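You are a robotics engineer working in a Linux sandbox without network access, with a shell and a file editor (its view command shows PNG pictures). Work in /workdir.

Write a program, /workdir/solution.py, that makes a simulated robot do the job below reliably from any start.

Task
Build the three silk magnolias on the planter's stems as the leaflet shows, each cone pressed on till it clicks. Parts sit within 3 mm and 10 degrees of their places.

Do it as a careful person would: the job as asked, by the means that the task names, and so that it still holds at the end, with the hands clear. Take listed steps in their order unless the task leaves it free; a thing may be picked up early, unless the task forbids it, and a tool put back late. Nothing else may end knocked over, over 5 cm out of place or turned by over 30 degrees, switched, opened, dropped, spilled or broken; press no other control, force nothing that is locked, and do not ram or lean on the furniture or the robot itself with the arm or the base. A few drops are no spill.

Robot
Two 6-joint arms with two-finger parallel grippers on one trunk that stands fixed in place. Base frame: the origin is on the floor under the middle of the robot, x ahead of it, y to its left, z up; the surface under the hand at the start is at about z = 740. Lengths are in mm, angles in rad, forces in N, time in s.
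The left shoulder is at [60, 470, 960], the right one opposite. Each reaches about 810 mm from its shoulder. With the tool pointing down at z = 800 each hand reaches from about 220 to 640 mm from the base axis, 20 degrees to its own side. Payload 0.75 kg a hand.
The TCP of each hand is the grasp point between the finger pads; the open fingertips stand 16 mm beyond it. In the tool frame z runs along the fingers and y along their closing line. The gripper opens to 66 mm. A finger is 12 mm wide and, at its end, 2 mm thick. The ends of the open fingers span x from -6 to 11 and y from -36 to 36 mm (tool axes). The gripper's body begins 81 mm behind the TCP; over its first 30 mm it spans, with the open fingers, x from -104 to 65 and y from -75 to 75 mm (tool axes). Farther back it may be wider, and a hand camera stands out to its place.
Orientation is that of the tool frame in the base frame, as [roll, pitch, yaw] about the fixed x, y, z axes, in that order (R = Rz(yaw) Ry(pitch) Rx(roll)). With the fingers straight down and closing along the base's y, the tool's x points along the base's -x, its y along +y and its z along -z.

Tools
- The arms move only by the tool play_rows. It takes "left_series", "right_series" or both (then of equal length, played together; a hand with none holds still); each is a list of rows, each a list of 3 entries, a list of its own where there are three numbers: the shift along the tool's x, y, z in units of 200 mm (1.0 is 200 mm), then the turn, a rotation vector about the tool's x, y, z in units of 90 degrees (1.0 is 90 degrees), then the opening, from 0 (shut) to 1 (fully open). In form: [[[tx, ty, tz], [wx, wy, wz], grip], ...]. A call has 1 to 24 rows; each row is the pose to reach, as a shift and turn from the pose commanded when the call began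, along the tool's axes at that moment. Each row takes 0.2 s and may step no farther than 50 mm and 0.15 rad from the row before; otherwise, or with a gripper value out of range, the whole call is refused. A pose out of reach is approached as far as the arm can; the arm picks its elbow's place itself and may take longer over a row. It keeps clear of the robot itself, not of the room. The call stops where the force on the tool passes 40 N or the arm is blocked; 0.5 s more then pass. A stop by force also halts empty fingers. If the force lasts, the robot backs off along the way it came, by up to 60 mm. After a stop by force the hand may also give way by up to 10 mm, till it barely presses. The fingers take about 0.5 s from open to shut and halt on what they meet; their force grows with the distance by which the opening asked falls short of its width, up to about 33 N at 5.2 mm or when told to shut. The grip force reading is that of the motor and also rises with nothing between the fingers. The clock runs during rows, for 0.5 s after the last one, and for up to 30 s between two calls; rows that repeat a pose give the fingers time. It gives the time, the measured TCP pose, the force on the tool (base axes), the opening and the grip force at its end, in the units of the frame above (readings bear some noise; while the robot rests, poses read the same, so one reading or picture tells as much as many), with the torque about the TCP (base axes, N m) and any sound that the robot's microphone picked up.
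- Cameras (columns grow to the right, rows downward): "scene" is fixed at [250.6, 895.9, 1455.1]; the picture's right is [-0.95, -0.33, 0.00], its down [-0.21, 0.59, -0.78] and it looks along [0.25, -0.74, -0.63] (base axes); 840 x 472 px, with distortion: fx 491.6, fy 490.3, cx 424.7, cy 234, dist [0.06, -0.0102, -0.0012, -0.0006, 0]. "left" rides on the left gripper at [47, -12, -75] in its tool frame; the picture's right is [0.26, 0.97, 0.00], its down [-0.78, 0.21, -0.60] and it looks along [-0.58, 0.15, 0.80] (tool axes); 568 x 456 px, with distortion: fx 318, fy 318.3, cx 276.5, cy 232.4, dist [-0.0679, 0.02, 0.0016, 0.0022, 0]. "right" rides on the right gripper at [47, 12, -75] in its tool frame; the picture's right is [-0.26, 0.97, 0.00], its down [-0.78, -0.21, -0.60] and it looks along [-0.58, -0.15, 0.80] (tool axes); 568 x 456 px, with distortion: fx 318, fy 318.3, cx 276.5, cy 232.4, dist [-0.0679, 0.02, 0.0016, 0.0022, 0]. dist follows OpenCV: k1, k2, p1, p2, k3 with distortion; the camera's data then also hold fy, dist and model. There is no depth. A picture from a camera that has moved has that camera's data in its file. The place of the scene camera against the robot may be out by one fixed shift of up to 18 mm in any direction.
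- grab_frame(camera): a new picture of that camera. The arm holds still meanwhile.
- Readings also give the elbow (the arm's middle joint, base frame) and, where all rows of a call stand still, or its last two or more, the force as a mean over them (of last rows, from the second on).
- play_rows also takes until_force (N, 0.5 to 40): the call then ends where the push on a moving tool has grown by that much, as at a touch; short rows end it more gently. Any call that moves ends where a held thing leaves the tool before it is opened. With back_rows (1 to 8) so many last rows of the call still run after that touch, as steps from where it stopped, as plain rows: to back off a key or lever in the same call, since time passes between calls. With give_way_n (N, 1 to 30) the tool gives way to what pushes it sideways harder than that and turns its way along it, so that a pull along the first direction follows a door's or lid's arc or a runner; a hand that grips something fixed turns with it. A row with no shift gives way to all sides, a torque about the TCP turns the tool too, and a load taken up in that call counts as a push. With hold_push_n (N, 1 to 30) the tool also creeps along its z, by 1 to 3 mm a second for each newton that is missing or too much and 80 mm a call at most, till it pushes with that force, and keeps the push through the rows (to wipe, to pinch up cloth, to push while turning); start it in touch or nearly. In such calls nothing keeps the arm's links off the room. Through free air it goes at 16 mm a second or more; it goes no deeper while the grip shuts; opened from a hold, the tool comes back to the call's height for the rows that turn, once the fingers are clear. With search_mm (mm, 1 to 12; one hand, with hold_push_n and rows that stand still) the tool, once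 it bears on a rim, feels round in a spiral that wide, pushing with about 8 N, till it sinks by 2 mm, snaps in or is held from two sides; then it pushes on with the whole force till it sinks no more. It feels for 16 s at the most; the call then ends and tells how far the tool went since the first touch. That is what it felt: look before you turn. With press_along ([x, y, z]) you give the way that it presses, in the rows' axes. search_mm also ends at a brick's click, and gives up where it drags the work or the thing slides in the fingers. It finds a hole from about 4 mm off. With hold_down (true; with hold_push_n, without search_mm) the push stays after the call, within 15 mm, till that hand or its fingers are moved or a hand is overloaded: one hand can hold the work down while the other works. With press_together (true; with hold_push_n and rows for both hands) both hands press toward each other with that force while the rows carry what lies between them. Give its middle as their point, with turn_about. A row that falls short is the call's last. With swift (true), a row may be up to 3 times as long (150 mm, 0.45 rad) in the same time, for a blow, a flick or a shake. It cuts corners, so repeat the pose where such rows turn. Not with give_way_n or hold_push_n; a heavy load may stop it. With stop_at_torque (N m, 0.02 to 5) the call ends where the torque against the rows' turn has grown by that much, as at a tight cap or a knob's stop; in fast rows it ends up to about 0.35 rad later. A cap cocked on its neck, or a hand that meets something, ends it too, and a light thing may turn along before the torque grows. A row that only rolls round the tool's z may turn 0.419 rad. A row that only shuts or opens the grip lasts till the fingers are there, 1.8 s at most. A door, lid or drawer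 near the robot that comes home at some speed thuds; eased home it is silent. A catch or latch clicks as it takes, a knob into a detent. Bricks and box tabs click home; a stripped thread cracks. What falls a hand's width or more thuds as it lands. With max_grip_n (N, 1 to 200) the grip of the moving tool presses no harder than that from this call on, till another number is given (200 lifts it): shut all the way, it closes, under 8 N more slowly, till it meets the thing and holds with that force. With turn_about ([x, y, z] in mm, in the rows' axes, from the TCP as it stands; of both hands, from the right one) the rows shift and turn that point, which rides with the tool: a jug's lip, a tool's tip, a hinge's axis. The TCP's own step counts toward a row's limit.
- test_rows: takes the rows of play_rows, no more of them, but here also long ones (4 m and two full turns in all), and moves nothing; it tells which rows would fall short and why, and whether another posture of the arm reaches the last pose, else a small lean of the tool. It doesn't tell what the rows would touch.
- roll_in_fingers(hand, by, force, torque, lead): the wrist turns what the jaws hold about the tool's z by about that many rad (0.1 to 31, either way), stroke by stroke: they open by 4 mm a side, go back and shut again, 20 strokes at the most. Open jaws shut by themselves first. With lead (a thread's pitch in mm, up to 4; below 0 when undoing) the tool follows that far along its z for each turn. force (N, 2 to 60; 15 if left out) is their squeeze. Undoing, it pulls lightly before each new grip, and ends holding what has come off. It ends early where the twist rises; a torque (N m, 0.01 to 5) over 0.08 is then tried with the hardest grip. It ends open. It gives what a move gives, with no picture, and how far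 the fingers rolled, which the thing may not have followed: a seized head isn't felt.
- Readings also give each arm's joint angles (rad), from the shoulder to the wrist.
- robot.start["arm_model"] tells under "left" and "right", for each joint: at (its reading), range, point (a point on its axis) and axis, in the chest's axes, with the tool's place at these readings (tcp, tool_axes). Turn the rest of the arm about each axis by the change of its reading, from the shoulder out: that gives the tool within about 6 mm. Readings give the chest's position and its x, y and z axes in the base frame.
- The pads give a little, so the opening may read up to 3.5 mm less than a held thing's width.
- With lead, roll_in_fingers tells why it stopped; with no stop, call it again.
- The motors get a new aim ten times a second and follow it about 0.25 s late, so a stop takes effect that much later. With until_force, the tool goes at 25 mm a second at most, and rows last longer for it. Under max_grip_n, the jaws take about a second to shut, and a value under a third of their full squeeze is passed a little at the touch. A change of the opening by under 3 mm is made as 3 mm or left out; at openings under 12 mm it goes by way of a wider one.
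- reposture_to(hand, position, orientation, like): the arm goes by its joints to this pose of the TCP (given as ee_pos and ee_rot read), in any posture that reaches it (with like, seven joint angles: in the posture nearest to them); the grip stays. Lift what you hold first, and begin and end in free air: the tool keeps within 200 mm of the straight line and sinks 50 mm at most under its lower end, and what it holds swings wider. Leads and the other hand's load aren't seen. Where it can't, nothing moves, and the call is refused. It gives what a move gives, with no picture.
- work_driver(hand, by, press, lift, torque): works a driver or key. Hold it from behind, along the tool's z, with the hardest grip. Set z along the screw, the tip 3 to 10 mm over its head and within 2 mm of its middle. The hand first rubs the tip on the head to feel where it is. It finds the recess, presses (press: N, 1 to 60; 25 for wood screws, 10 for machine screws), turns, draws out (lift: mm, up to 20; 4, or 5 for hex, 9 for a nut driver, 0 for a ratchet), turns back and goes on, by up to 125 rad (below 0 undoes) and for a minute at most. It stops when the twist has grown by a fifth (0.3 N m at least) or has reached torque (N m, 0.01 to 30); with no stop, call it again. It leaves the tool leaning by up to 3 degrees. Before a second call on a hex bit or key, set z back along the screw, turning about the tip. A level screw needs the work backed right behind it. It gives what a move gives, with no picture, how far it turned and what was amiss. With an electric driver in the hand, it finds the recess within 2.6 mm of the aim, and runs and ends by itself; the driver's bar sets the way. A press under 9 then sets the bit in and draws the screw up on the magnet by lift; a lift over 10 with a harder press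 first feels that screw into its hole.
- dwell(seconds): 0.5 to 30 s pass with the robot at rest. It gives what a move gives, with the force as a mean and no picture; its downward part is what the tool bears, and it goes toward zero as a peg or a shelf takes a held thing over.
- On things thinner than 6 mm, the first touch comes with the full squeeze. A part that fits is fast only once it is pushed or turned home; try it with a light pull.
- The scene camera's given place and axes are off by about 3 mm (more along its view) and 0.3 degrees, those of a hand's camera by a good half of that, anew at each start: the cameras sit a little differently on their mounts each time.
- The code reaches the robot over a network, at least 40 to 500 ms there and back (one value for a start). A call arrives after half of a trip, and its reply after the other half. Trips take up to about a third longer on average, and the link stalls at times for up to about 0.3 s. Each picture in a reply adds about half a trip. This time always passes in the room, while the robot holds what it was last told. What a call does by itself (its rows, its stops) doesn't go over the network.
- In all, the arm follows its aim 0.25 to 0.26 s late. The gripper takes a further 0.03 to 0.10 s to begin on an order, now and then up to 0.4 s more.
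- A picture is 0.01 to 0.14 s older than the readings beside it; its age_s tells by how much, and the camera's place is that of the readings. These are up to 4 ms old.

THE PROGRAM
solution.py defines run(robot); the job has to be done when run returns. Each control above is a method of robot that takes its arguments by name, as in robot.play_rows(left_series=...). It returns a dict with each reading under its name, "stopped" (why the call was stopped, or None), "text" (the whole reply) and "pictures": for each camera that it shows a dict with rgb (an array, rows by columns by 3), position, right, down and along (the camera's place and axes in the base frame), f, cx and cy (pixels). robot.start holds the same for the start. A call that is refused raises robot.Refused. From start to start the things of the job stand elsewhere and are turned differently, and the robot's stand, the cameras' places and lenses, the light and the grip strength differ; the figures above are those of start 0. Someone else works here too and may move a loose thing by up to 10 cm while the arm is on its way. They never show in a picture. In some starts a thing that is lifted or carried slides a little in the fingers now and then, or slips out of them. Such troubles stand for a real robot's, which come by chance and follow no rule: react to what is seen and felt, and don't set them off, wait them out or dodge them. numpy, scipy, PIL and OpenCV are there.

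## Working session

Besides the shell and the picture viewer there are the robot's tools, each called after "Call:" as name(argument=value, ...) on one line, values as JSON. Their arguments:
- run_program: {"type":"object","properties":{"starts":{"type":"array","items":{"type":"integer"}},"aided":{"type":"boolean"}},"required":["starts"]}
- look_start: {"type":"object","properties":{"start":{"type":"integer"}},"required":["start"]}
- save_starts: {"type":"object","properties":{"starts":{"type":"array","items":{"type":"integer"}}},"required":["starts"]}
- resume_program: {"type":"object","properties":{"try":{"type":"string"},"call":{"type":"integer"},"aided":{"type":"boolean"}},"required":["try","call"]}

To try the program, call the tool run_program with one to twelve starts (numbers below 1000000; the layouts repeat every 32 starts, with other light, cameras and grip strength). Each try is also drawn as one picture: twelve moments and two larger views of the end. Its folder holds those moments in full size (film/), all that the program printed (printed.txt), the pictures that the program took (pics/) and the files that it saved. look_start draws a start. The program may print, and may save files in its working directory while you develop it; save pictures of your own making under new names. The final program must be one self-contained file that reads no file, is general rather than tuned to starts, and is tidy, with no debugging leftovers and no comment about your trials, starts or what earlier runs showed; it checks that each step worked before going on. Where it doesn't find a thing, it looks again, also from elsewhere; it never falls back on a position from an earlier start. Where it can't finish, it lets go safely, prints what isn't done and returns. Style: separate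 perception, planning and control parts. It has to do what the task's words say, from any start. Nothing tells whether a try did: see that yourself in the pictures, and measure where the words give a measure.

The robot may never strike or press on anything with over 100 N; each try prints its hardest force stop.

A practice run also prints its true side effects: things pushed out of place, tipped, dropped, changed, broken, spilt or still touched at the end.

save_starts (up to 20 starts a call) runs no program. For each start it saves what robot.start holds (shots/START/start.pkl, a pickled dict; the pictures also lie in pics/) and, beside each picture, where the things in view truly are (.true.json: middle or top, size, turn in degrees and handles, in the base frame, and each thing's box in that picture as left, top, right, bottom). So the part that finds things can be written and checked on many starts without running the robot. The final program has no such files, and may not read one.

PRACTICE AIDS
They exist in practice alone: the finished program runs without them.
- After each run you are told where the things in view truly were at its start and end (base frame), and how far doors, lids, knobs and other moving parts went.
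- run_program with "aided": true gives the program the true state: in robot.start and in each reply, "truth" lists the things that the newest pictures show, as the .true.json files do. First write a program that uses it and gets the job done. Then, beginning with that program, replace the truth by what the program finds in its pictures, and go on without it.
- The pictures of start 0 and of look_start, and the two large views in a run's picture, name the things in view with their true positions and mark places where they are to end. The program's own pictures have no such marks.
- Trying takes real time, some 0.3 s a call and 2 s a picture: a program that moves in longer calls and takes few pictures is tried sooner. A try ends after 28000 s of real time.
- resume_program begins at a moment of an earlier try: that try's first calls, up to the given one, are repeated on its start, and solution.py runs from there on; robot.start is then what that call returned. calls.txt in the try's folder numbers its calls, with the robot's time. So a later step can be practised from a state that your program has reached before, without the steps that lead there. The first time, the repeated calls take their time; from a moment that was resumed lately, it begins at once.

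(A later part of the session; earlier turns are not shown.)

```bash
cd /workdir && export OMP_NUM_THREADS=1 OPENBLAS_NUM_THREADS=1 && cat dev.py && python3 build.py exp/rec.py && (python3 plan_all.py $(seq 0 2 30) > o1.txt 2>&1 &) ; cd /workdir; export OMP_NUM_THREADS=1 OPENBLAS_NUM_THREADS=1; (python3 plan_all.py $(seq 1 2 31) > o2.txt 2>&1 &) ; sleep 1; cat src/00_head.py src/50_room.py src/52_moves.py src/54_strategy.py
```

```text
import os,glob,pickle,json,sys,time
exec(''.join(open(f).read() for f in sorted(glob.glob('/workdir/src/*.py'))))
np.set_printoptions(precision=2,suppress=True,linewidth=200)
def start(s): return pickle.load(open(f'/workdir/shots/{s%32}/start.pkl','rb'))
def truth(s):
    T={}
    for c in ('scene','left','right'):
        for t in json.load(open(f'/workdir/shots/{s%32}/pics/000_{c}.true.json'))['things']: T[(t['name'],tuple(t['centre']))]=t
    return list(T.values())
def save(name,rgb): cv2.imwrite('/workdir/v/'+name+'.png',np.ascontiguousarray(rgb[...,::-1] if rgb.ndim==3 else rgb))
def tile(ims,cols):
    ims=[np.dstack([i]*3) if i.ndim==2 else i for i in ims]
    H=max(i.shape[0] for i in ims);W=max(i.shape[1] for i in ims)
    ims=[cv2.copyMakeBorder(i.astype(np.uint8),0,H-i.shape[0],0,W-i.shape[1],0) for i in ims]
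    while len(ims)%cols: ims.append(np.zeros_like(ims[0]))
    return np.vstack([np.hstack(ims[i:i+cols]) for i in range(0,len(ims),cols)])
def picture(run,L,i):
    s=L[i][1]['camera']; p=dict(L[i][2]['pictures'][s])
    if 'rgb' not in p: p['rgb']=cv2.imread(sorted(glob.glob(f'/workdir/runs/{run}/pics/*.png'),key=lambda f:int(os.path.basename(f).split('_')[0]))[3+sum(l[0]=='grab_frame' for l in L[:i])])[...,::-1].copy()
    return p
def load(run,which=None):
    """log, mounts, {index: View} (the survey and the given indices)"""
    L=pickle.load(open(glob.glob(f'/workdir/runs/{run}/log.pkl')[0],'rb')); M={s:Mount(s,L[0][2]) for s in SIDES}; V={}; n_=0
    for i,(n,k,d) in enumerate(L):
        if n in('play_rows','start','reposture_to','dwell') and 'refused' not in d: last=d
        if n=='grab_frame' and k['camera']!='scene':
            s=k['camera']; M[s].compare(d['pictures'][s],*read_pose(last,s)); n_+=1
            if n_<=18 or which is None or i in which:
                v=V[i]=View(picture(run,L,i),M[s],last[s+'_grip_width']); v.last=last; v.index=i; v.truth=d.get('truth')
    for s in SIDES: balance_colours(M[s],[v for v in V.values() if v.mount.side==s][:9])
    if os.path.exists(f'/workdir/runs/{run}/state.pkl'):
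        S=pickle.load(open(f'/workdir/runs/{run}/state.pkl','rb'))[0]
        if S:
            for s in SIDES: M[s].errors=S[min(S)]['errors'][s]
    for v in V.values(): v.locate()
    return L,M,V
def state(run): return pickle.load(open(f'/workdir/runs/{run}/state.pkl','rb'))
KINDS={k.name:k for k in LAYERS}
def crop(v,p,r=60,z=3):
    c=v.camera.project(np.array(p,float)); M_=np.array([[z,0,z*(r-c[0])],[0,z,z*(r-c[1])]],float)
    return cv2.warpAffine(np.asarray(v.picture['rgb']),M_,(2*r*z,2*r*z),flags=cv2.INTER_CUBIC)
def show_logs(x): return np.clip(np.exp(np.nan_to_num(x))-6,0,255).astype(np.uint8)
import os
def align(G,s):
    """rigid 2D transform truth->map"""
    T=[t for t in truth(s) if 'ring' in t['name'] or 'leaf ' in t['name']]
    P=np.array([np.mean([h.place[:2] for h in g],0) for g in G if len(g)>2]); TP=np.array([min(T,key=lambda t:np.linalg.norm(p-t['centre'][:2]))['centre'][:2] for p in P])
    ok=np.linalg.norm(P-TP,axis=1)<20; P,TP=P[ok],TP[ok]
    a,b=TP-TP.mean(0),P-P.mean(0); ang=np.arctan2((a[:,0]*b[:,1]-a[:,1]*b[:,0]).sum(),(a*b).sum()); R=rot_z(ang)[:2,:2]
    f=lambda p:(np.array(p)[...,:2]-TP.mean(0))@R.T+P.mean(0)
    return f,ang,(f(TP)-P).std()
"""Builds the three silk magnolias on the planter's stems.

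Lengths are in mm and angles in rad, in the robot's base frame.
"""
from collections import Counter
from dataclasses import dataclass, field, replace
from functools import cache
from itertools import permutations, product

import cv2
import numpy as np
from scipy import ndimage
from scipy.cluster.hierarchy import fclusterdata
from scipy.spatial.transform import Rotation



# =============================================================================
# Planning: room for the arm
# =============================================================================

# Balls that cover the hand, as (x, y, z, radius) in tool axes; a finger's y counts from its inner face.
FINGER_BALLS = np.array([[-3.5, 1, 14, 3.5], [3.5, 1, 14, 3.5], [-2, 4, 4, 6], [4, 4, 4, 6], [0, 7, -10, 9],
                         [7, 7, -10, 9], [4, 12, -28, 14], [14, 12, -28, 14], [8, 18, -50, 20],
                         [22, 18, -50, 20], [10, 22, -70, 24]])
BODY_BALLS = np.array([[50, 14, -84, 29], [0, 52, -102, 30], [0, 20, -102, 30], [-45, 5, -105, 28],
                       [-82, 3, -102, 27], [-98, 15, -87, 12], [-98, 15, -117, 12], [-75, 15, -87, 12],
                       [0, 8, -145, 45], [0, 3, -200, 44]])
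FOREARM_RADIUS = 38.0
# The robot's own deck and the feet of its arms, as blocks.
ROBOT_BLOCKS = [(0, 0, 0, 205, 700, 0, 826), (60, 470, 0, 0, 0, 100, 1010), (60, -470, 0, 0, 0, 100, 1010)]


class Room:
    """Tells how far the arm stays from everything."""

    AMPLE = 30.0

    def __init__(self, scene, without_part=None, without_stem=None):
        self.blocks = np.array(scene.blocks(without_part, without_stem) + ROBOT_BLOCKS)
        self.ground = scene.ground

    def clearance(self, chain, q, opening, load=None):
        """The least gap, up to AMPLE, for each posture in q (n, 6); `load` adds balls in tool axes."""
        half = np.concatenate([FINGER_BALLS + [0, opening / 2, 0, 0], BODY_BALLS])
        balls = np.concatenate([half, half * [1, -1, 1, 1]] + ([] if load is None else [load]))
        elbow, wrist, position, axes = chain.links(q)
        forearm = wrist[:, None] + (elbow - wrist)[:, None] * np.linspace(0.15, 0.75, 5)[:, None]
        centres = np.concatenate([position[:, None] + balls[:, :3] @ np.swapaxes(axes, 1, 2), forearm], 1)
        radii = np.r_[balls[:, 3], [FOREARM_RADIUS] * 5]
        bottoms = centres[..., 2] - radii
        fingertips = np.r_[balls[:, 2] > 0, [False] * 5]
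        gaps = bottoms - self.ground.height[self.ground.cells(centres)] + 20 * fingertips
        gaps = np.minimum(gaps, self.AMPLE).ravel()

        order = np.argsort(bottoms.ravel())
        x, y, z = (centres[..., k].ravel()[order].astype(np.float32) for k in range(3))
        bottoms, radii = bottoms.ravel()[order], radii[order % len(radii)]
        for block in self.blocks.tolist():
            low = np.searchsorted(bottoms, block[6] + self.AMPLE)
            span = sum(block[3:6]) + radii.max() + self.AMPLE
            near = np.flatnonzero((abs(x[:low] - block[0]) < span) & (abs(y[:low] - block[1]) < span))
            if len(near):
                beside = np.maximum(block_distance(x[near], y[near], block), 0)
                distances = np.sqrt(beside ** 2 + np.maximum(z[near] - block[6], 0) ** 2) - radii[near]
                gaps[order[near]] = np.minimum(gaps[order[near]], distances)
        return gaps.reshape(len(q), -1).min(1)


def find_route(chain, room, start, goal, opening, load=None):
    """Postures that lead from start to goal, straight in joint space, well clear of everything."""
    def detours(q):
        position, axes = chain.forward(q)
        back = unit((chain.shoulder - position) * [1, 1, 0])
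        options = np.array([chain.inverse(position + back * retreat + UP * max(height - position[2], 0), axes)
                            for retreat in (0, 60, 160) for height in (0, 900, 1010, 1050)])
        return np.unique(options[joint_margin(options) > -0.03], axis=0)

    def travel(a, b):
        return abs((b - a) * [600, 600, 400, 150, 200, 120]).max(-1)

    def leg(a, b):
        steps = np.linspace(a, b, int(travel(a, b) / 14) + 2)
        return room.clearance(chain, steps, opening, load), np.linspace(0, travel(a, b), len(steps))

    def end_leg(end, via):
        """Near its ends a route may be as tight as the end itself."""
        gaps, run = leg(end, via)
        return (gaps - np.minimum(gaps[0] - 2 + growth * run, wanted)).min()

    for wanted, growth in ((22.0, 0.1), (10.0, 0.1), (3.0, 0.05), (0.0, 0.0)):
        outs, ins = ([via for via in [end, *detours(end)] if end_leg(end, via) >= 0] for end in (start, goal))
        pairs = sorted(((a, b) for a in outs for b in ins),
                       key=lambda ab: travel(start, ab[0]) + travel(*ab) + travel(ab[1], goal))
        for a, b in pairs:
            gaps, run = leg(a, b)
            needed = np.minimum(np.minimum(gaps[0] + growth * run, gaps[-1] + growth * run[::-1]) - 2, wanted)
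            if (gaps >= needed).all():
                route = [start, a, b, goal]
                return [q for last, q in zip(route, route[1:]) if travel(last, q) > 1] or [goal]
    return None


# =============================================================================
# Planning: how to take a part and bring it to its stem
# =============================================================================

AZIMUTHS = deg(np.arange(0, 360, 5.0))
TILTS = deg(np.arange(-50, 46, 5.0))
HOVER = 55.0        # of the hand over a part on the table
PIN_HOVER = 18.0    # of a held part over a pin's tip


def grasp_pose(part, azimuth, tilt):
    """The tool pose(s) for taking a part, with the hand's azimuth counted from the part's yaw."""
    axes = hand_axes(part.yaw + azimuth, tilt)
    rise = part.kind.tips + 6 * (abs(np.sin(tilt)) + np.cos(tilt))
    floor = part.middle[2] - (8 if part.kind is CONE else part.kind.hub / 2)
    point = np.array([*part.middle[:2], floor]) + UP * np.asarray(rise)[..., None]
    return point - axes @ PAD, axes


def opening_for(kind):
    return kind.width + (11.0 if kind is CONE else 8.0)


def stem_axes(kind, azimuth):
    """A part's axes on a stem, for a hand of this azimuth that took it along its yaw."""
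    return rot_z(azimuth + np.pi) if kind is CONE else rot_z(azimuth)


def cheapest(costs):
    return np.unravel_index(np.argmin(costs), costs.shape)


@dataclass
class Move:
    """One arm takes a part and brings it to a stem, or to a spot on the table."""
    part: Part
    side: str
    azimuth: float          # of the hand as it takes the part, counted from the part's yaw
    tilt: float
    goal: Part              # the part as it is to end
    stem: int = None
    cost: float = 0.0

    def distances(self):
        """How many grid steps each grasp (side, tilt, azimuth) lies from that of this move."""
        steps = np.maximum(abs(TILTS - self.tilt)[:, None], abs(wrap(AZIMUTHS - self.azimuth))) / deg(5)
        return np.array([steps if side == self.side else steps + np.inf for side in SIDES])


class Planner:
    """Searches hand poses on a grid of arms, tilts and azimuths, for one state of the scene."""

    RELAY_COST = 4.0

    def __init__(self, scene, chains):
        self.scene, self.chains = scene, chains
        self.table_costs, self.stem_costs = cache(self.table_costs), cache(self.stem_costs)

    def supposing(self, **changes):
        """The planner for a changed scene."""
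        return Planner(replace(self.scene, **changes), self.chains)

    def when_due(self, kind):
        """The planner for the time when the flowers have grown to this layer."""
        layer, planter = LAYERS.index(kind), self.scene.planter
        return self.supposing(planter=Planter(planter.pose, {
            stem: max(count, layer + abs(stem)) for stem, count in planter.layers.items()}))

    def pose_costs(self, room, opening, positions, axes, rises):
        """The cost (side, ...) of hand poses that must be good at each of the rises."""
        costs = np.full((len(SIDES),) + positions.shape[:-1], np.inf)
        for side, out in zip(SIDES, costs):
            chain = self.chains[side]
            q = np.array([chain.inverse(positions + UP * rise, axes) for rise in rises])
            margin = joint_margin(q).min(0)
            usable = (margin > 0) & (np.ptp(q, axis=0).max(-1) < 1.0)
            if usable.any():
                gap = np.min([room.clearance(chain, level[usable], opening) for level in q], axis=0)
                out[usable] = np.where(gap > 0, 4 * np.exp(-np.maximum(gap, 0) / 5) + 0.4 * abs(q[0][usable][:, 3])
                                       + 1.5 * np.exp(-margin[usable] / 0.08), np.inf)
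        return costs

    def table_costs(self, part, room=None):
        """The cost (side, tilt, azimuth from the part's yaw) of taking or leaving a lying part."""
        positions, axes = grasp_pose(part, *np.meshgrid(AZIMUTHS, TILTS))
        costs = self.pose_costs(room or Room(self.scene, part), opening_for(part.kind), positions, axes, (0.0, HOVER))
        if part.kind is CONE:
            costs += np.where(abs(wrap(AZIMUTHS, np.pi)) < deg(16), 20 * np.sin(AZIMUTHS) ** 2, np.inf)
        return costs + (TILTS[:, None] / deg(40)) ** 4 + sum(4.0 * (move.distances() < 3.5) for move in part.mishaps)

    def stem_costs(self, kind, stem):
        """The cost (side, tilt on the table, azimuth from the planter's yaw) of threading a part.

        The camera is to be on top there, looking down the part's hole."""
        planter, part = self.scene.planter, Part.lying(kind, False, (0.0, 0.0), 0.0)
        seat = planter.place(stem, kind).origin
        azimuths, tilts = np.meshgrid(AZIMUTHS, TILTS)
        if kind is CONE:
            costs = np.where(tilts < deg(-32), ((tilts + deg(46)) / deg(8)) ** 2, np.inf)
        else:
            costs = np.where(tilts > deg(12), ((tilts - deg(28)) / deg(14)) ** 2, np.inf)
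        costs, usable = np.array([costs] * len(SIDES)), np.isfinite(costs)
        hold = Hold.of(part, *grasp_pose(part, 0 * azimuths[usable], tilts[usable]))
        positions, axes = hold.hand_pose(seat, stem_axes(kind, planter.pose[2] + azimuths[usable]))
        lift = planter.tip(stem)[2] - seat[2] + PIN_HOVER
        costs[:, usable] += self.pose_costs(Room(self.scene, without_stem=stem), opening_for(kind), positions, axes, (0.0, lift))
        return costs

    def last_leg(self, part, stem):
        """The cost (side, tilt, azimuth from the part's yaw) of going on to a stem from each grasp,
        and the index of the hand's azimuth at the stem."""
        count = len(AZIMUTHS)
        shifts = (np.arange(count)[:, None] + np.arange(0, count, count // (part.kind.lobes or count))) % count
        options = self.stem_costs(part.kind, stem)[..., shifts]
        if part.kind is CONE:
            options[:, :, 1:] = np.inf
        return options.min(-1), shifts[np.arange(count), options.argmin(-1)]

    def direct(self, part, stem):
        """The move that brings a part to a stem in one go, or None."""
        onward, arrival = self.last_leg(part, stem)
        costs = self.table_costs(part) + onward
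        best = side, tilt, azimuth = cheapest(costs)
        if np.isinf(costs[best]):
            return None
        planter = self.scene.planter
        goal = planter.place(stem, part.kind)
        goal.axes = stem_axes(part.kind, planter.pose[2] + AZIMUTHS[arrival[best]] - AZIMUTHS[azimuth])
        return Move(part, SIDES[side], AZIMUTHS[azimuth], TILTS[tilt], goal, stem, costs[best])

    def free_spots(self, part, shunned):
        """Places on the bare table, and for each the room that the part has there at each yaw."""
        ground, kind = self.scene.ground, part.kind
        spots = level_grid((290, -340), (640, 470), 15.0, TABLE).reshape(-1, 3)
        radius = 16.5 if kind is LEAF else kind.radius
        offsets = heading(AZIMUTHS[::3, None]) * np.linspace(-1, 1, 5)[:, None] * (kind.radius - radius)
        discs = spots[:, None, None] + offsets
        gaps = nearest_block(discs, [*self.scene.blocks(part), *shunned])
        inland = ndimage.distance_transform_edt(ground.level)[ground.cells(discs)] * ground.STEP
        gaps = np.minimum(gaps, inland - 10).min(-1).repeat(3, axis=1) - radius
        usable = gaps.max(1) > 10
        return spots[usable], gaps[usable]

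    def relay(self, part, stem=None, shunned=(), taking=None):
        """The move that lays a part where it can be taken when it is due and, if a stem is given,
        from where it can be brought to that stem; or None. `taking` gives the grasps' costs."""
        taking = self.table_costs(part) if taking is None else taking
        onward = np.zeros_like(taking) if stem is None else self.last_leg(part, stem)[0]
        spots, gaps = self.free_spots(part, shunned)
        if np.isinf(taking.min()) or np.isinf(onward.min()) or not len(spots):
            return None

        def strain(costs):
            reach = np.array([np.linalg.norm((spots - SHOULDER[side])[:, :2], axis=1) for side in SIDES])
            return (costs.min((1, 2))[:, None] + (np.maximum(reach - 560, 0) / 80) ** 2).min(0)

        promise = (strain(taking) + strain(onward) + 4 * np.exp(-gaps.max(1) / 25)
                   + np.linalg.norm(spots - part.middle, axis=1) / 500)
        room, count = Room(self.when_due(part.kind).scene, part), len(AZIMUTHS)
        turned = (np.arange(count)[:, None] + np.arange(count)) % count
        best = None
        for attempt in range(40):
            k = np.argmin(promise)
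            if np.isinf(promise[k]) or (best and attempt >= 8):
                break
            promise[np.linalg.norm(spots - spots[k], axis=1) < 25] = np.inf
            there = self.table_costs(Part.lying(part.kind, part.pink, spots[k], 0.0), room)[..., turned]
            first, second = there + taking[:, :, None], there + onward[:, :, None]
            costs = (first.min((0, 1, 3)) + second.min((0, 1, 3)) + self.RELAY_COST * (1 + part.relays)
                     + np.where(gaps[k] > 10, 4 * np.exp(-gaps[k] / 15), np.inf))
            yaw = np.argmin(costs)
            if costs[yaw] < (best.cost if best else np.inf):
                side, tilt, azimuth = cheapest(first[:, :, yaw])
                goal = Part.lying(part.kind, part.pink, spots[k], AZIMUTHS[yaw])
                best = Move(part, SIDES[side], AZIMUTHS[azimuth], TILTS[tilt], goal, None, costs[yaw])
        return best

    def set_down(self, move):
        """The move that lays down the part which was taken for another move; or None."""
        return self.relay(move.part, taking=np.where(move.distances() < 0.5, 0.0, np.inf))

    def move_for(self, part, stem):
        """The next move on a part's way to a stem, or None."""
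        direct = self.direct(part, stem)
        if direct and direct.cost < 7:
            return direct
        return min(filter(None, (direct, self.relay(part, stem))), key=lambda move: move.cost, default=None)

    def make_room(self, part, plan):
        """The move that takes away whichever other part keeps plan(planner) from finding a move; or None."""
        loose = self.scene.loose
        if not plan(self.supposing(loose=[part])):
            return None
        for blocker in sorted(loose, key=lambda other: np.linalg.norm(other.middle - part.middle))[1:]:
            others = [other for other in loose if other is not blocker]
            freed = plan(self.supposing(loose=others))
            if freed:
                shunned = [(*at.middle[:2], 0, 0, 0, at.kind.radius + 35, 0) for at in (part, freed.goal, blocker)]
                move = self.relay(blocker, shunned=shunned)
                if move and plan(self.supposing(loose=others + [move.goal])):
                    return move
        return None


# =============================================================================
# Planning: what to do next
# =============================================================================

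@dataclass
class Shift:
    """One arm takes the planter by its middle pin and slides it to a pose where all is in reach."""
    side: str
    axes: np.ndarray        # the hand's, as it takes hold
    pose: np.ndarray
    swept: list             # the blocks that the box passes through
    blockers: list          # the parts that lie in its way

    HOVER = 35.0

    @staticmethod
    def grip_point(planter):
        return planter.tip(0) - UP * (11.0 if planter.layers[0] < 3 else 6.5)


class Strategy:
    """Follows the leaflet layer by layer, and first clears up whatever would hinder that."""

    def __init__(self, scene, chains):
        self.scene, self.planner = scene, Planner(scene, chains)
        self.alone = self.planner.supposing(loose=[])       # as if a part had no neighbours

    def next_step(self, may_shift):
        """The next Move or Shift, or None if nothing more can be done."""
        return ((may_shift and self.rearrangement(6.0)) or self.rescue() or self.assembly()
                or (may_shift and self.rearrangement(2.5)) or None)

    def wanted_parts(self):
        sorts = {part.sort for stem in STEMS for part in self.scene.planter.wanted(stem)}
        return [part for part in self.scene.loose if part.sort in sorts]

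    def assembly(self):
        """The next move for the lowest layer that can go on."""
        planter, planner = self.scene.planter, self.planner
        for layer, kind in enumerate(LAYERS):
            stems = [stem for stem in STEMS if planter.layers[stem] == layer]
            pairs = [(part, stem) for stem in stems for part in self.scene.loose
                     if part.sort == planter.place(stem, kind).sort]
            costs = {pair: min(move.cost, 12) if (move := planner.direct(*pair)) else 12 for pair in pairs}

            def outlook(pair):
                """The cost of the whole layer if it begins with this pair."""
                parts, rest = list({p for p, _ in pairs} - {pair[0]}), [s for s in stems if s != pair[1]]
                return costs[pair] + min(sum(costs.get(other, 30) for other in zip(order, rest))
                                         for order in permutations(parts + [None] * len(rest), len(rest)))

            pairs.sort(key=lambda pair: outlook(pair) + 0.1 * costs[pair])
            for group in ([pair for pair in pairs if pair[1]], [pair for pair in pairs if not pair[1]]):
                for part, stem in group:
                    if move := planner.move_for(part, stem):
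                        return move
                for part, stem in group:
                    if move := planner.make_room(part, lambda other: other.move_for(part, stem)):
                        return move
        return None

    def rescue(self):
        """The move that takes a part from where the growing flowers would shut it in, or None."""
        for part in self.wanted_parts():
            now = self.alone.table_costs(part).min()
            if part.relays == 0 and self.alone.when_due(part.kind).table_costs(part).min() > now + 2.5:
                move = self.planner.relay(part) or self.planner.make_room(part, lambda other: other.relay(part))
                if move:
                    return move
        return None

    @staticmethod
    def hindrances(planner, parts):
        """What it costs to take each of the parts, and to serve each stem."""
        for part in parts:
            yield planner.table_costs(part).min()
        for stem, kind in product(STEMS, (CONE, LEAF, STAMEN)):
            if planner.scene.planter.layers[stem] <= LAYERS.index(kind):
                yield 4 * planner.when_due(kind).stem_costs(kind, stem).min()

    def rearrangement(self, limit):
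        """If a part or a stem costs more than the limit: the planter's shift, or a move that clears its way."""
        planter, parts = self.scene.planter, self.wanted_parts()
        costs = list(self.hindrances(self.alone, parts))
        if max(costs, default=0) < limit or planter.layers[0] > LAYERS.index(STAMEN):
            return None
        stuck = [part for part, cost in zip(parts, costs) if cost >= limit]
        for shift in self.shifts(stuck, limit):
            if not shift.blockers:
                return shift
            for part in shift.blockers:
                def clear(planner):
                    return planner.relay(part, shunned=[np.add(block, [0, 0, 0, 0, 0, 15, 0]) for block in shift.swept])
                if move := clear(self.planner) or self.planner.make_room(part, clear):
                    return move
        return None

    def slides(self, stuck):
        """The ways in which the planter could slide over the table: (effort, pose, swept blocks, blockers)."""
        scene, planter = self.scene, self.scene.planter
        outline = level_grid((-150, -50), (151, 51), 10.0, 0.0).reshape(-1, 3)
        outlines = [part.middle + circle(16) * [part.kind.radius, 16 if part.kind is LEAF else part.kind.radius, 0]
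                    @ rot_z(part.yaw).T for part in scene.loose]
        for length, way, twist in product(range(25, 116, 15), deg(np.arange(0, 360, 20)), deg([0, -12, 12, -24, 24])):
            if abs(twist) > length / 150:
                continue
            change = np.array([*length * heading(way)[:2], twist])
            poses = [planter.pose + change * share for share in (0.35, 0.7, 1.0, (1.0, 1.0, 0.5))]
            under = np.array([[*pose[:2], 0] + outline @ rot_z(pose[2]).T for pose in poses])
            swept = [box_block(pose) for pose in poses]
            if scene.ground.level[scene.ground.cells(under)].all():
                blockers = [part for part, rim in zip(scene.loose, outlines) if nearest_block(rim, swept).min() < 8]
                if not set(blockers) & set(stuck):
                    effort = (length / 40) ** 2 + abs(twist) / deg(12) + 2 * len(blockers)
                    yield effort, poses[2], swept, blockers

    def shifts(self, stuck, limit):
        """The best few shifts after which nothing costs as much as the limit."""
        planter, found = self.scene.planter, []
        axes = hand_axes(*np.meshgrid(AZIMUTHS, TILTS[TILTS >= 0]))

        def grips(placed, turned):
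            positions = Shift.grip_point(placed) - turned @ PAD
            room = Room(replace(self.scene, planter=placed), without_stem=0)
            return self.planner.pose_costs(room, 20.0, positions, turned, (0.0, Shift.HOVER))

        taking = grips(planter, axes) + ((TILTS[TILTS >= 0, None] - deg(20)) / deg(20)) ** 2
        for effort, pose, swept, blockers in sorted(self.slides(stuck), key=lambda slide: slide[0]):
            if len(found) >= 3 and effort + 4 > found[0][0]:
                break
            placed, worst = Planter(pose, planter.layers), 0.0
            near = [part for part in self.wanted_parts() if part not in blockers + stuck
                    and nearest_block(part.middle, swept[2:3]) < 130]
            for cost in self.hindrances(self.alone.supposing(planter=placed), stuck + near):
                worst = max(worst, cost)
                if worst >= limit:
                    break
            else:
                costs = taking + grips(placed, rot_z(pose[2] - planter.pose[2]) @ axes)
                best = cheapest(costs)
                if np.isfinite(costs[best]):
                    found.append((effort + 1.5 * worst, Shift(SIDES[best[0]], axes[best[1:]], pose, swept, blockers)))
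                    found.sort(key=lambda pair: pair[0])
        return [shift for _, shift in found[:4]]
```

Call:
run_program(starts=[1,7,9,25], aided=true)

```text
start 1: the program ran to its end; ended at 956 s after 633 calls; force stops 0; side effects: none; picture: runs/016_start1/film.png
truly, at the start (base frame, mm): stem planter middle [547.0, 29.0, 847.0], turned -120.0 degrees; leaf pair middle [559.0, 224.0, 746.0], turned -5.0 degrees; wide petal ring middle [333.0, 315.0, 751.0], turned -77.0 degrees; narrow petal ring middle [449.0, -382.0, 756.0], turned -101.0 degrees; stamen ring middle [325.0, 68.0, 745.0], turned -176.0 degrees; leaf pair middle [541.0, -196.0, 746.0], turned 43.0 degrees; wide petal ring middle [337.0, 181.0, 751.0], turned 2.0 degrees; narrow petal ring middle [563.0, -438.0, 756.0], turned -66.0 degrees; stamen ring middle [321.0, -50.0, 745.0], turned -170.0 degrees; leaf pair middle [599.0, -322.0, 746.0], turned -35.0 degrees; wide petal ring middle [510.0, 339.0, 751.0], turned -89.0 degrees; narrow petal ring middle [320.0, -226.0, 756.0], turned 48.0 degrees; stamen ring middle [441.0, 234.0, 745.0], turned 51.0 degrees; flower cone middle [414.0, -273.0, 748.0], turned -46.0 degrees; flower cone middle [380.0, -123.0, 748.0], turned 64.0 degrees; flower cone middle [376.0, 41.0, 748.0], turned -155.0 degrees
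truly, at the end (base frame, mm): stem planter middle [547.0, 29.0, 847.0], turned -120.0 degrees; leaf pair middle [610.0, 136.0, 861.0], turned 60.0 degrees; wide petal ring middle [609.0, 138.0, 878.0], turned 119.0 degrees; narrow petal ring middle [485.0, -77.0, 895.0], turned 123.0 degrees; stamen ring middle [325.0, 68.0, 745.0], turned -176.0 degrees; leaf pair middle [486.0, -79.0, 861.0], turned 56.0 degrees; wide petal ring middle [546.0, 29.0, 923.0], turned 180.0 degrees; narrow petal ring middle [542.0, -295.0, 756.0], turned 123.0 degrees; stamen ring middle [321.0, -50.0, 745.0], turned -170.0 degrees; leaf pair middle [548.0, 29.0, 906.0], turned 61.0 degrees; wide petal ring middle [487.0, -78.0, 878.0], turned -1.0 degrees; narrow petal ring middle [609.0, 137.0, 895.0], turned 119.0 degrees; stamen ring middle [441.0, 234.0, 745.0], turned 51.0 degrees; flower cone middle [414.0, -273.0, 748.0], turned -46.0 degrees; flower cone middle [380.0, -123.0, 748.0], turned 64.0 degrees; flower cone middle [376.0, 41.0, 748.0], turned -155.0 degrees
277 a line is out of the right arm's reach
296 a pose is out of the right arm's reach
310 a pose is out of the right arm's reach
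322 a pose is out of the right arm's reach
336 a pose is out of the right arm's reach
349 a pose is out of the right arm's reach
363 a pose is out of the right arm's reach
377 a pose is out of the right arm's reach
391 a pose is out of the right arm's reach
403 a pose is out of the right arm's reach
418 a pose is out of the right arm's reach
432 a pose is out of the right arm's reach
447 a pose is out of the right arm's reach
461 a pose is out of the right arm's reach
475 a pose is out of the right arm's reach
487 a pose is out of the right arm's reach
504 a pose is out of the right arm's reach
516 a pose is out of the right arm's reach
530 a pose is out of the right arm's reach
544 a pose is out of the right arm's reach
558 a pose is out of the right arm's reach
572 a pose is out of the right arm's reach
587 a pose is out of the right arm's reach
601 a pose is out of the right arm's reach
614 a pose is out of the right arm's reach
626 a pose is out of the right arm's reach
633 Not done: stem 1 still lacks: stamen ring, cone
633 Not done: stem 3 still lacks: stamen ring, cone
633 Not done: stem 2 still lacks: pink narrow petal ring, stamen ring, cone

start 7: the program ran to its end; ended at 796 s after 495 calls; force stops 1, the hardest at 40 N; side effects: none; picture: runs/016_start7/film.png
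truly, at the start (base frame, mm): stem planter middle [518.0, 29.0, 847.0], turned -156.0 degrees; leaf pair middle [587.0, 243.0, 746.0], turned 121.0 degrees; wide petal ring middle [324.0, 452.0, 751.0], turned 6.0 degrees; narrow petal ring middle [461.0, -341.0, 756.0], turned 170.0 degrees; stamen ring middle [303.0, 201.0, 745.0], turned 156.0 degrees; leaf pair middle [605.0, -150.0, 746.0], turned 8.0 degrees; wide petal ring middle [381.0, 307.0, 751.0], turned -67.0 degrees; narrow petal ring middle [336.0, -129.0, 756.0], turned 163.0 degrees; stamen ring middle [276.0, 8.0, 745.0], turned 25.0 degrees; leaf pair middle [673.0, -242.0, 746.0], turned -26.0 degrees; wide petal ring middle [680.0, 433.0, 751.0], turned 33.0 degrees; narrow petal ring middle [305.0, 94.0, 756.0], turned -113.0 degrees; stamen ring middle [379.0, -241.0, 745.0], turned -173.0 degrees; flower cone middle [471.0, -162.0, 748.0], turned -144.0 degrees; flower cone middle [464.0, -249.0, 748.0], turned -106.0 degrees; flower cone middle [466.0, -99.0, 748.0], turned -175.0 degrees
truly, at the end (base frame, mm): stem planter middle [518.0, 29.0, 847.0], turned -156.0 degrees; leaf pair middle [632.0, 80.0, 861.0], turned 25.0 degrees; wide petal ring middle [404.0, -20.0, 878.0], turned 135.0 degrees; narrow petal ring middle [405.0, -20.0, 895.0], turned 49.0 degrees; stamen ring middle [405.0, -21.0, 896.0], turned 12.0 degrees; leaf pair middle [405.0, -21.0, 861.0], turned 22.0 degrees; wide petal ring middle [518.0, 31.0, 923.0], turned 84.0 degrees; narrow petal ring middle [518.0, 31.0, 940.0], turned 85.0 degrees; stamen ring middle [631.0, 80.0, 896.0], turned 86.0 degrees; leaf pair middle [518.0, 29.0, 906.0], turned 16.0 degrees; wide petal ring middle [633.0, 80.0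, 878.0], turned 25.0 degrees; narrow petal ring middle [633.0, 79.0, 895.0], turned -37.0 degrees; stamen ring middle [518.0, 29.0, 941.0], turned 41.0 degrees; flower cone middle [632.0, 79.0, 914.0], turned 93.0 degrees; flower cone middle [405.0, -21.0, 915.0], turned 140.0 degrees; flower cone middle [518.0, 29.0, 959.0], turned -139.0 degrees
403 a pose is out of the right arm's reach
421 the right arm was stopped: stopped in row 3 (right hand): the force on the tool passed its limit at 40 N (the readings are from after the stop); the commanded pose is now the measured one
430 the cone or its neighbours lie otherwise than planned

start 9: the program ran to its end; ended at 807 s after 476 calls; force stops 0; side effects: none; picture: runs/016_start9/film.png
truly, at the start (base frame, mm): stem planter middle [526.0, -18.0, 847.0], turned -89.0 degrees; leaf pair middle [521.0, 205.0, 746.0], turned 140.0 degrees; wide petal ring middle [324.0, 339.0, 751.0], turned 175.0 degrees; narrow petal ring middle [389.0, -375.0, 756.0], turned 88.0 degrees; stamen ring middle [441.0, -29.0, 745.0], turned 133.0 degrees; leaf pair middle [472.0, -270.0, 746.0], turned 5.0 degrees; wide petal ring middle [352.0, 190.0, 751.0], turned -56.0 degrees; narrow petal ring middle [508.0, -369.0, 756.0], turned -13.0 degrees; stamen ring middle [437.0, -135.0, 745.0], turned 108.0 degrees; leaf pair middle [762.0, -383.0, 746.0], turned -41.0 degrees; wide petal ring middle [506.0, 339.0, 751.0], turned -99.0 degrees; narrow petal ring middle [340.0, -228.0, 756.0], turned 143.0 degrees; stamen ring middle [552.0, -200.0, 745.0], turned 80.0 degrees; flower cone middle [324.0, -36.0, 748.0], turned -55.0 degrees; flower cone middle [651.0, -288.0, 748.0], turned -40.0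 degrees; flower cone middle [323.0, 14.0, 748.0], turned -14.0 degrees
truly, at the end (base frame, mm): stem planter middle [526.0, -19.0, 847.0], turned -89.0 degrees; leaf pair middle [524.0, 105.0, 861.0], turned 89.0 degrees; wide petal ring middle [526.0, 104.0, 878.0], turned -30.0 degrees; narrow petal ring middle [523.0, 106.0, 895.0], turned 150.0 degrees; stamen ring middle [525.0, 105.0, 896.0], turned 72.0 degrees; leaf pair middle [528.0, -143.0, 861.0], turned -90.0 degrees; wide petal ring middle [524.0, -18.0, 923.0], turned 149.0 degrees; narrow petal ring middle [525.0, -19.0, 940.0], turned -152.0 degrees; stamen ring middle [526.0, -19.0, 941.0], turned 179.0 degrees; leaf pair middle [526.0, -19.0, 906.0], turned -89.0 degrees; wide petal ring middle [526.0, -143.0, 878.0], turned -150.0 degrees; narrow petal ring middle [528.0, -143.0, 895.0], turned -29.0 degrees; stamen ring middle [528.0, -143.0, 896.0], turned -132.0 degrees; flower cone middle [527.0, -143.0, 914.0], turned -73.0 degrees; flower cone middle [526.0, -19.0, 959.0], turned -135.0 degrees; flower cone middle [524.0, 105.0, 914.0], turned 99.0 degrees

start 25: the program ran to its end; ended at 812 s after 483 calls; force stops 0; side effects: none; picture: runs/016_start25/film.png
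truly, at the start (base frame, mm): stem planter middle [469.0, 27.0, 847.0], turned 139.0 degrees; leaf pair middle [539.0, 276.0, 746.0], turned -176.0 degrees; wide petal ring middle [358.0, 383.0, 751.0], turned -80.0 degrees; narrow petal ring middle [387.0, -322.0, 756.0], turned -97.0 degrees; stamen ring middle [572.0, 205.0, 745.0], turned -151.0 degrees; leaf pair middle [504.0, -170.0, 746.0], turned 147.0 degrees; wide petal ring middle [372.0, 241.0, 751.0], turned -49.0 degrees; narrow petal ring middle [511.0, -298.0, 756.0], turned -13.0 degrees; stamen ring middle [306.0, 70.0, 745.0], turned 93.0 degrees; leaf pair middle [699.0, -261.0, 746.0], turned -16.0 degrees; wide petal ring middle [489.0, 397.0, 751.0], turned -94.0 degrees; narrow petal ring middle [370.0, -206.0, 756.0], turned 119.0 degrees; stamen ring middle [277.0, 123.0, 745.0], turned 18.0 degrees; flower cone middle [298.0, -300.0, 748.0], turned 120.0 degrees; flower cone middle [262.0, 45.0, 748.0], turned -142.0 degrees; flower cone middle [291.0, -7.0, 748.0], turned 38.0 degrees
truly, at the end (base frame, mm): stem planter middle [469.0, 27.0, 847.0], turned 139.0 degrees; leaf pair middle [375.0, 108.0, 861.0], turned 138.0 degrees; wide petal ring middle [375.0, 110.0, 878.0], turned 78.0 degrees; narrow petal ring middle [375.0, 110.0, 895.0], turned 77.0 degrees; stamen ring middle [375.0, 108.0, 896.0], turned 179.0 degrees; leaf pair middle [563.0, -54.0, 861.0], turned 139.0 degrees; wide petal ring middle [469.0, 28.0, 923.0], turned 80.0 degrees; narrow petal ring middle [468.0, 27.0, 940.0], turned 135.0 degrees; stamen ring middle [562.0, -54.0, 896.0], turned -142.0 degrees; leaf pair middle [469.0, 26.0, 906.0], turned -42.0 degrees; wide petal ring middle [561.0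, -53.0, 878.0], turned 139.0 degrees; narrow petal ring middle [563.0, -54.0, 895.0], turned -43.0 degrees; stamen ring middle [468.0, 27.0, 941.0], turned 116.0 degrees; flower cone middle [469.0, 27.0, 959.0], turned -172.0 degrees; flower cone middle [375.0, 108.0, 914.0], turned -127.0 degrees; flower cone middle [562.0, -54.0, 914.0], turned -118.0 degrees
```

```bash
cd /workdir && cat o1.txt o2.txt | cut -c1-220; awk '$1>=255 && $1<=325' runs/016_start1/notes.txt | cut -c1-200
```

```text
0 OK 21 lL> SHIFT[l -38,-14,-12] lL1 lR2 lR> lL1 wL0 wL3 wL0 nL1 nR1 nR> nL1 sL1 sL3 sL5 cR3 cR> cL3 cL> cL3 11s
2 OK 22 sR> SHIFT[r -28,48,-12] lL> cR> cL> lR1 lL1 lR1 wL0 wL4 wL1 nR0 nL1 nR1 sR1 sL1 sR1 cR3 cL> cL3 cL> cL3 18s
4 OK 18 lL1 lR2 lL4 wL0 wL> wR1 wL1 nL1 nR1 nR> nL1 sL1 sR1 sR> sL1 cR3 cL3 cR4 11s
6 OK 22 sR> nL> sL> SHIFT[l -66,-24,0] cL> cL> lR1 lL1 lR3 wL0 wL1 wL1 nR1 nL1 nR3 sL1 sR1 sL1 cL4 cR5 cL> cL3 17s
8 OK 19 lL1 lR1 lR> lL1 wL0 wL> wR1 wL1 nR1 nL1 nR> nL1 sL1 sR2 sL1 cR3 cL> cL3 cR4 10s
10 OK 18 lR1 lL4 lR3 wL2 wL> wR1 wR2 nR0 nR> nL2 nR1 sR1 sL2 sL> sR1 cR3 cL3 cR5 9s
12 OK 21 lR> lR1 lL1 lR1 wL0 wL> wR1 wL> wR1 nR0 nR> nL1 nR1 sR0 sL1 sR1 cR6 cL> cR3 cR> cR3 11s
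14 OK 21 SHIFT[r -20,-35,-12] lR1 lR2 lL5 wL0 wL> wL> wR8 wL2 nR0 nR3 nR0 sL1 sR> sR2 sL2 cL3 cL> cR3 cL> cL3 18s
16 OK 22 cL> lL1 lR3 lR> lL1 wL0 wL0 wL0 nR1 nR> nL1 nR> nL1 sL0 sL1 sL1 cL> cL3 cR> cR3 cL> cL4 12s
18 OK 18 lR1 lL1 lR> lL1 wL0 wL3 wL1 nR0 nR> nL1 nR> nL1 sL1 sR1 sL1 cL3 cL3 cL5 9s
20 OK 18 cL> lL1 lR1 lR> lL1 wL0 wL2 wL1 nR0 nL1 nR3 sL0 sR1 sL1 cL3 cL5 cL> cL4 9s
22 OK 17 lR1 lL1 lR4 wL0 wL> wR1 wR2 nR0 nR> nL1 nR1 sR0 sL1 sR1 cR3 cL3 cL3 8s
24 OK 19 cL> lL1 lR1 lR2 wL0 wL> wR1 wR4 nR0 nR> nL1 nR2 sR1 sL1 sR2 cR3 cL3 cL> cL3 9s
26 OK 23 SHIFT[l -55,0,-12] lL> cL> cR> lL0 lR1 lR> lL1 wL0 wL2 wL0 nL1 nR1 nR> nL1 sL1 sR1 sL1 cL3 cL> cR3 cR> cL3 14s
28 OK 21 SHIFT[l -40,0,0] cR> cL> cL> lR1 lL1 lR3 wL0 wL1 wL1 nR0 nL2 nR2 sR1 sL1 sL2 cL3 cR> cR3 cL> cL4 15s
30 OK 19 sL> lL1 lR1 lL6 wL0 wL> wR1 wL3 nR0 nL2 nR3 sL0 sR1 sL3 cR3 cR> cL3 cL> cL3 9s
1 OK 17 lR1 lL1 lR3 wL0 wL2 wL1 nR0 nR> nL0 nR3 sL1 sR1 sL1 cR3 cL3 cR> cR3 9s
3 OK 20 SHIFT[r -20,35,0] lR1 lL4 lR3 wL1 wL> wL> wR1 wL> wR2 nR0 nR> nL1 nR2 sR1 sL1 sR2 cL3 cR4 cR4 13s
5 OK 24 SHIFT[l -42,35,0] cL> cL> lL1 lR> lL1 lR> lL1 wL0 wL1 wL0 nR0 nR> nL1 nR> nL1 sR1 sL1 sL2 cR4 cL> cL3 cL> cL3 13s
7 OK 18 cR> lR1 lL2 lR2 wL0 wL2 wL1 nR0 nL2 nR2 sL0 sL2 sR1 cR3 cR> cL3 cR> cR3 13s
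9 OK 21 sR> lR1 lL1 lR> lR1 wL0 wL> wR1 wL1 nR0 nR> nL1 nR1 sR1 sL3 sR1 cR3 cR> cL3 cL> cL3 13s
11 LEFT ['cone'] 17 lR1 lL1 lR5 wL0 wL> wR1 wL1 nR0 nL1 nR2 sL1 sR5 sL> sL1 cR3 cR> cL3 40s
13 LEFT ['cone', 'cone'] 16 cL> lL1 lR2 lR> lL1 wL0 wL1 wL0 nL1 nR1 nR> nL1 sL0 sL1 sL1 cL5 42s
15 OK 20 cL> lL1 lR> lL1 lR> lL1 wL0 wL1 wL0 nL1 nL1 nR> nL1 sL0 sL1 sL3 cL3 cL3 cL> cL3 10s
17 OK 21 lL> cL> cR> lL1 lR1 lR> lL1 wL0 wL2 wL1 nR0 nL1 nR> nL1 sR1 sL1 sL1 cL3 cR3 cL> cR3 10s
19 OK 20 SHIFT[l -38,-14,0] cL> lL1 lL> lL1 lR1 wL0 wL1 wL0 nR1 nR> nL4 nR4 sL0 sL1 sL1 cL3 cL4 cL> cL3 11s
21 OK 23 SHIFT[l -54,45,0] cL> cR> lR0 lL1 lL> lL1 wL0 wL1 wL1 nR0 nL1 nR> nL1 sR0 sL0 sL1 cR> cR3 cR> cL5 cR> cR3 13s
23 OK 16 lL1 lR2 lR4 wL0 wL> wR1 wL3 nL1 nR1 nR3 sL1 sR1 sL3 cR2 cR3 cR5 7s
25 OK 23 sR> sL> cL> lL1 lR1 lR2 wL0 wL> wR1 wL1 nR1 nR1 nR1 sL1 sL> sR1 sL1 cR> cR3 cR> cR3 cL> cL3 12s
27 OK 20 cL> lL1 lR1 lR> lL1 wL0 wL1 wL1 nL1 nR1 nR> nL1 sL1 sR1 sL3 cL5 cL> cL5 cR> cL4 25s
29 OK 17 lL1 lR1 lR2 wL0 wL> wL> wR1 wL3 nR0 nL2 nR1 sL0 sR1 sR1 cR4 cL5 cL6 16s
31 OK 22 SHIFT[l 19,16,0] cR> lL1 lR1 lR> lL1 wL0 wL> wR1 wL1 nR1 nR> nL1 nR> nL1 sL1 sR1 sL1 cL3 cR3 cR> cL3 14s
258 413   pin [-0.4 -0. ]
259 415   sink [ 0.1  0.7 -9.7] elbow 0.80
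259 415   entered [ 0.1  0.7 -9.7] pinerr [-1.25 -0.72  0.  ]
260 417   lower [ 0.3 -0.2 -0.2]
263 418   turn 0 spin 0 (0.50) colour 0 (0.54) TRUE d[-1. -1. 10.] yaw-0 tilt0
265 425 MOVE pink narrow petal ring [ 565. -435.] right [275.  40.] -> 0 3.2
267 428   refind (array([-0. ,  0.3]), '0') TRUE d[-2. -4. 10.] yaw-0 tilt0
272 435   grip 12.2 [ 565.3 -434.1  753.3]
274 437   hold (array([ 0.8,  0. , -2.5]), '1.3') w 12.2 TRUE d[-3. -3.  9.] yaw1 tilt6
277 445   hold (array([0.1, 0.1, 0.6]), '4.1') w 12.2 TRUE d[-1. -2.  9.] yaw-1 tilt5
277 445 PRINT a line is out of the right arm's reach
284 465   lower [2.4 0.2 0.9]
286 468 MOVE pink narrow petal ring [ 547. -295.] right [275.  40.] -> 0 3.2
288 470   refind (array([-1.3, -0.5]), '1') TRUE d[-3. -1. 10.] yaw-1 tilt0
294 478   grip 11.9 [ 544.8 -295.2  753. ]
296 480   hold (array([-0.1,  0. , -1.9]), '3.7') w 11.9 TRUE d[-3. -2. 10.] yaw-2 tilt4
296 480 PRINT a pose is out of the right arm's reach
299 485   lower [1.5 0.1 1. ]
301 488 MOVE pink narrow petal ring [ 547. -295.] right [275.  40.] -> 0 3.2
303 490   refind (array([-1.5,  0.1]), '0') TRUE d[-3. -1. 10.] yaw-1 tilt0
308 497   grip 11.9 [ 545.2 -294.3  753.3]
310 499   hold (array([ 0.3,  0. , -1.7]), '4.0') w 11.9 TRUE d[-3. -2. 10.] yaw-3 tilt5
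310 499 PRINT a pose is out of the right arm's reach
313 504   lower [ 1.9 -1.4  0.8]
315 507 MOVE pink narrow petal ring [ 547. -296.] right [275.  40.] -> 0 3.2
317 509   refind (array([-3.2,  0.1]), '0') TRUE d[-4. -1. 10.] yaw-1 tilt0
320 514   grip 12.0 [ 545.1 -296.2  754. ]
322 516   hold (array([-0.1,  0.1, -1.5]), '2.6') w 12.0 TRUE d[-3. -2.  9.] yaw-2 tilt3
322 516 PRINT a pose is out of the right arm's reach
325 521   lower [ 1.2 -0.1  0.6]
```

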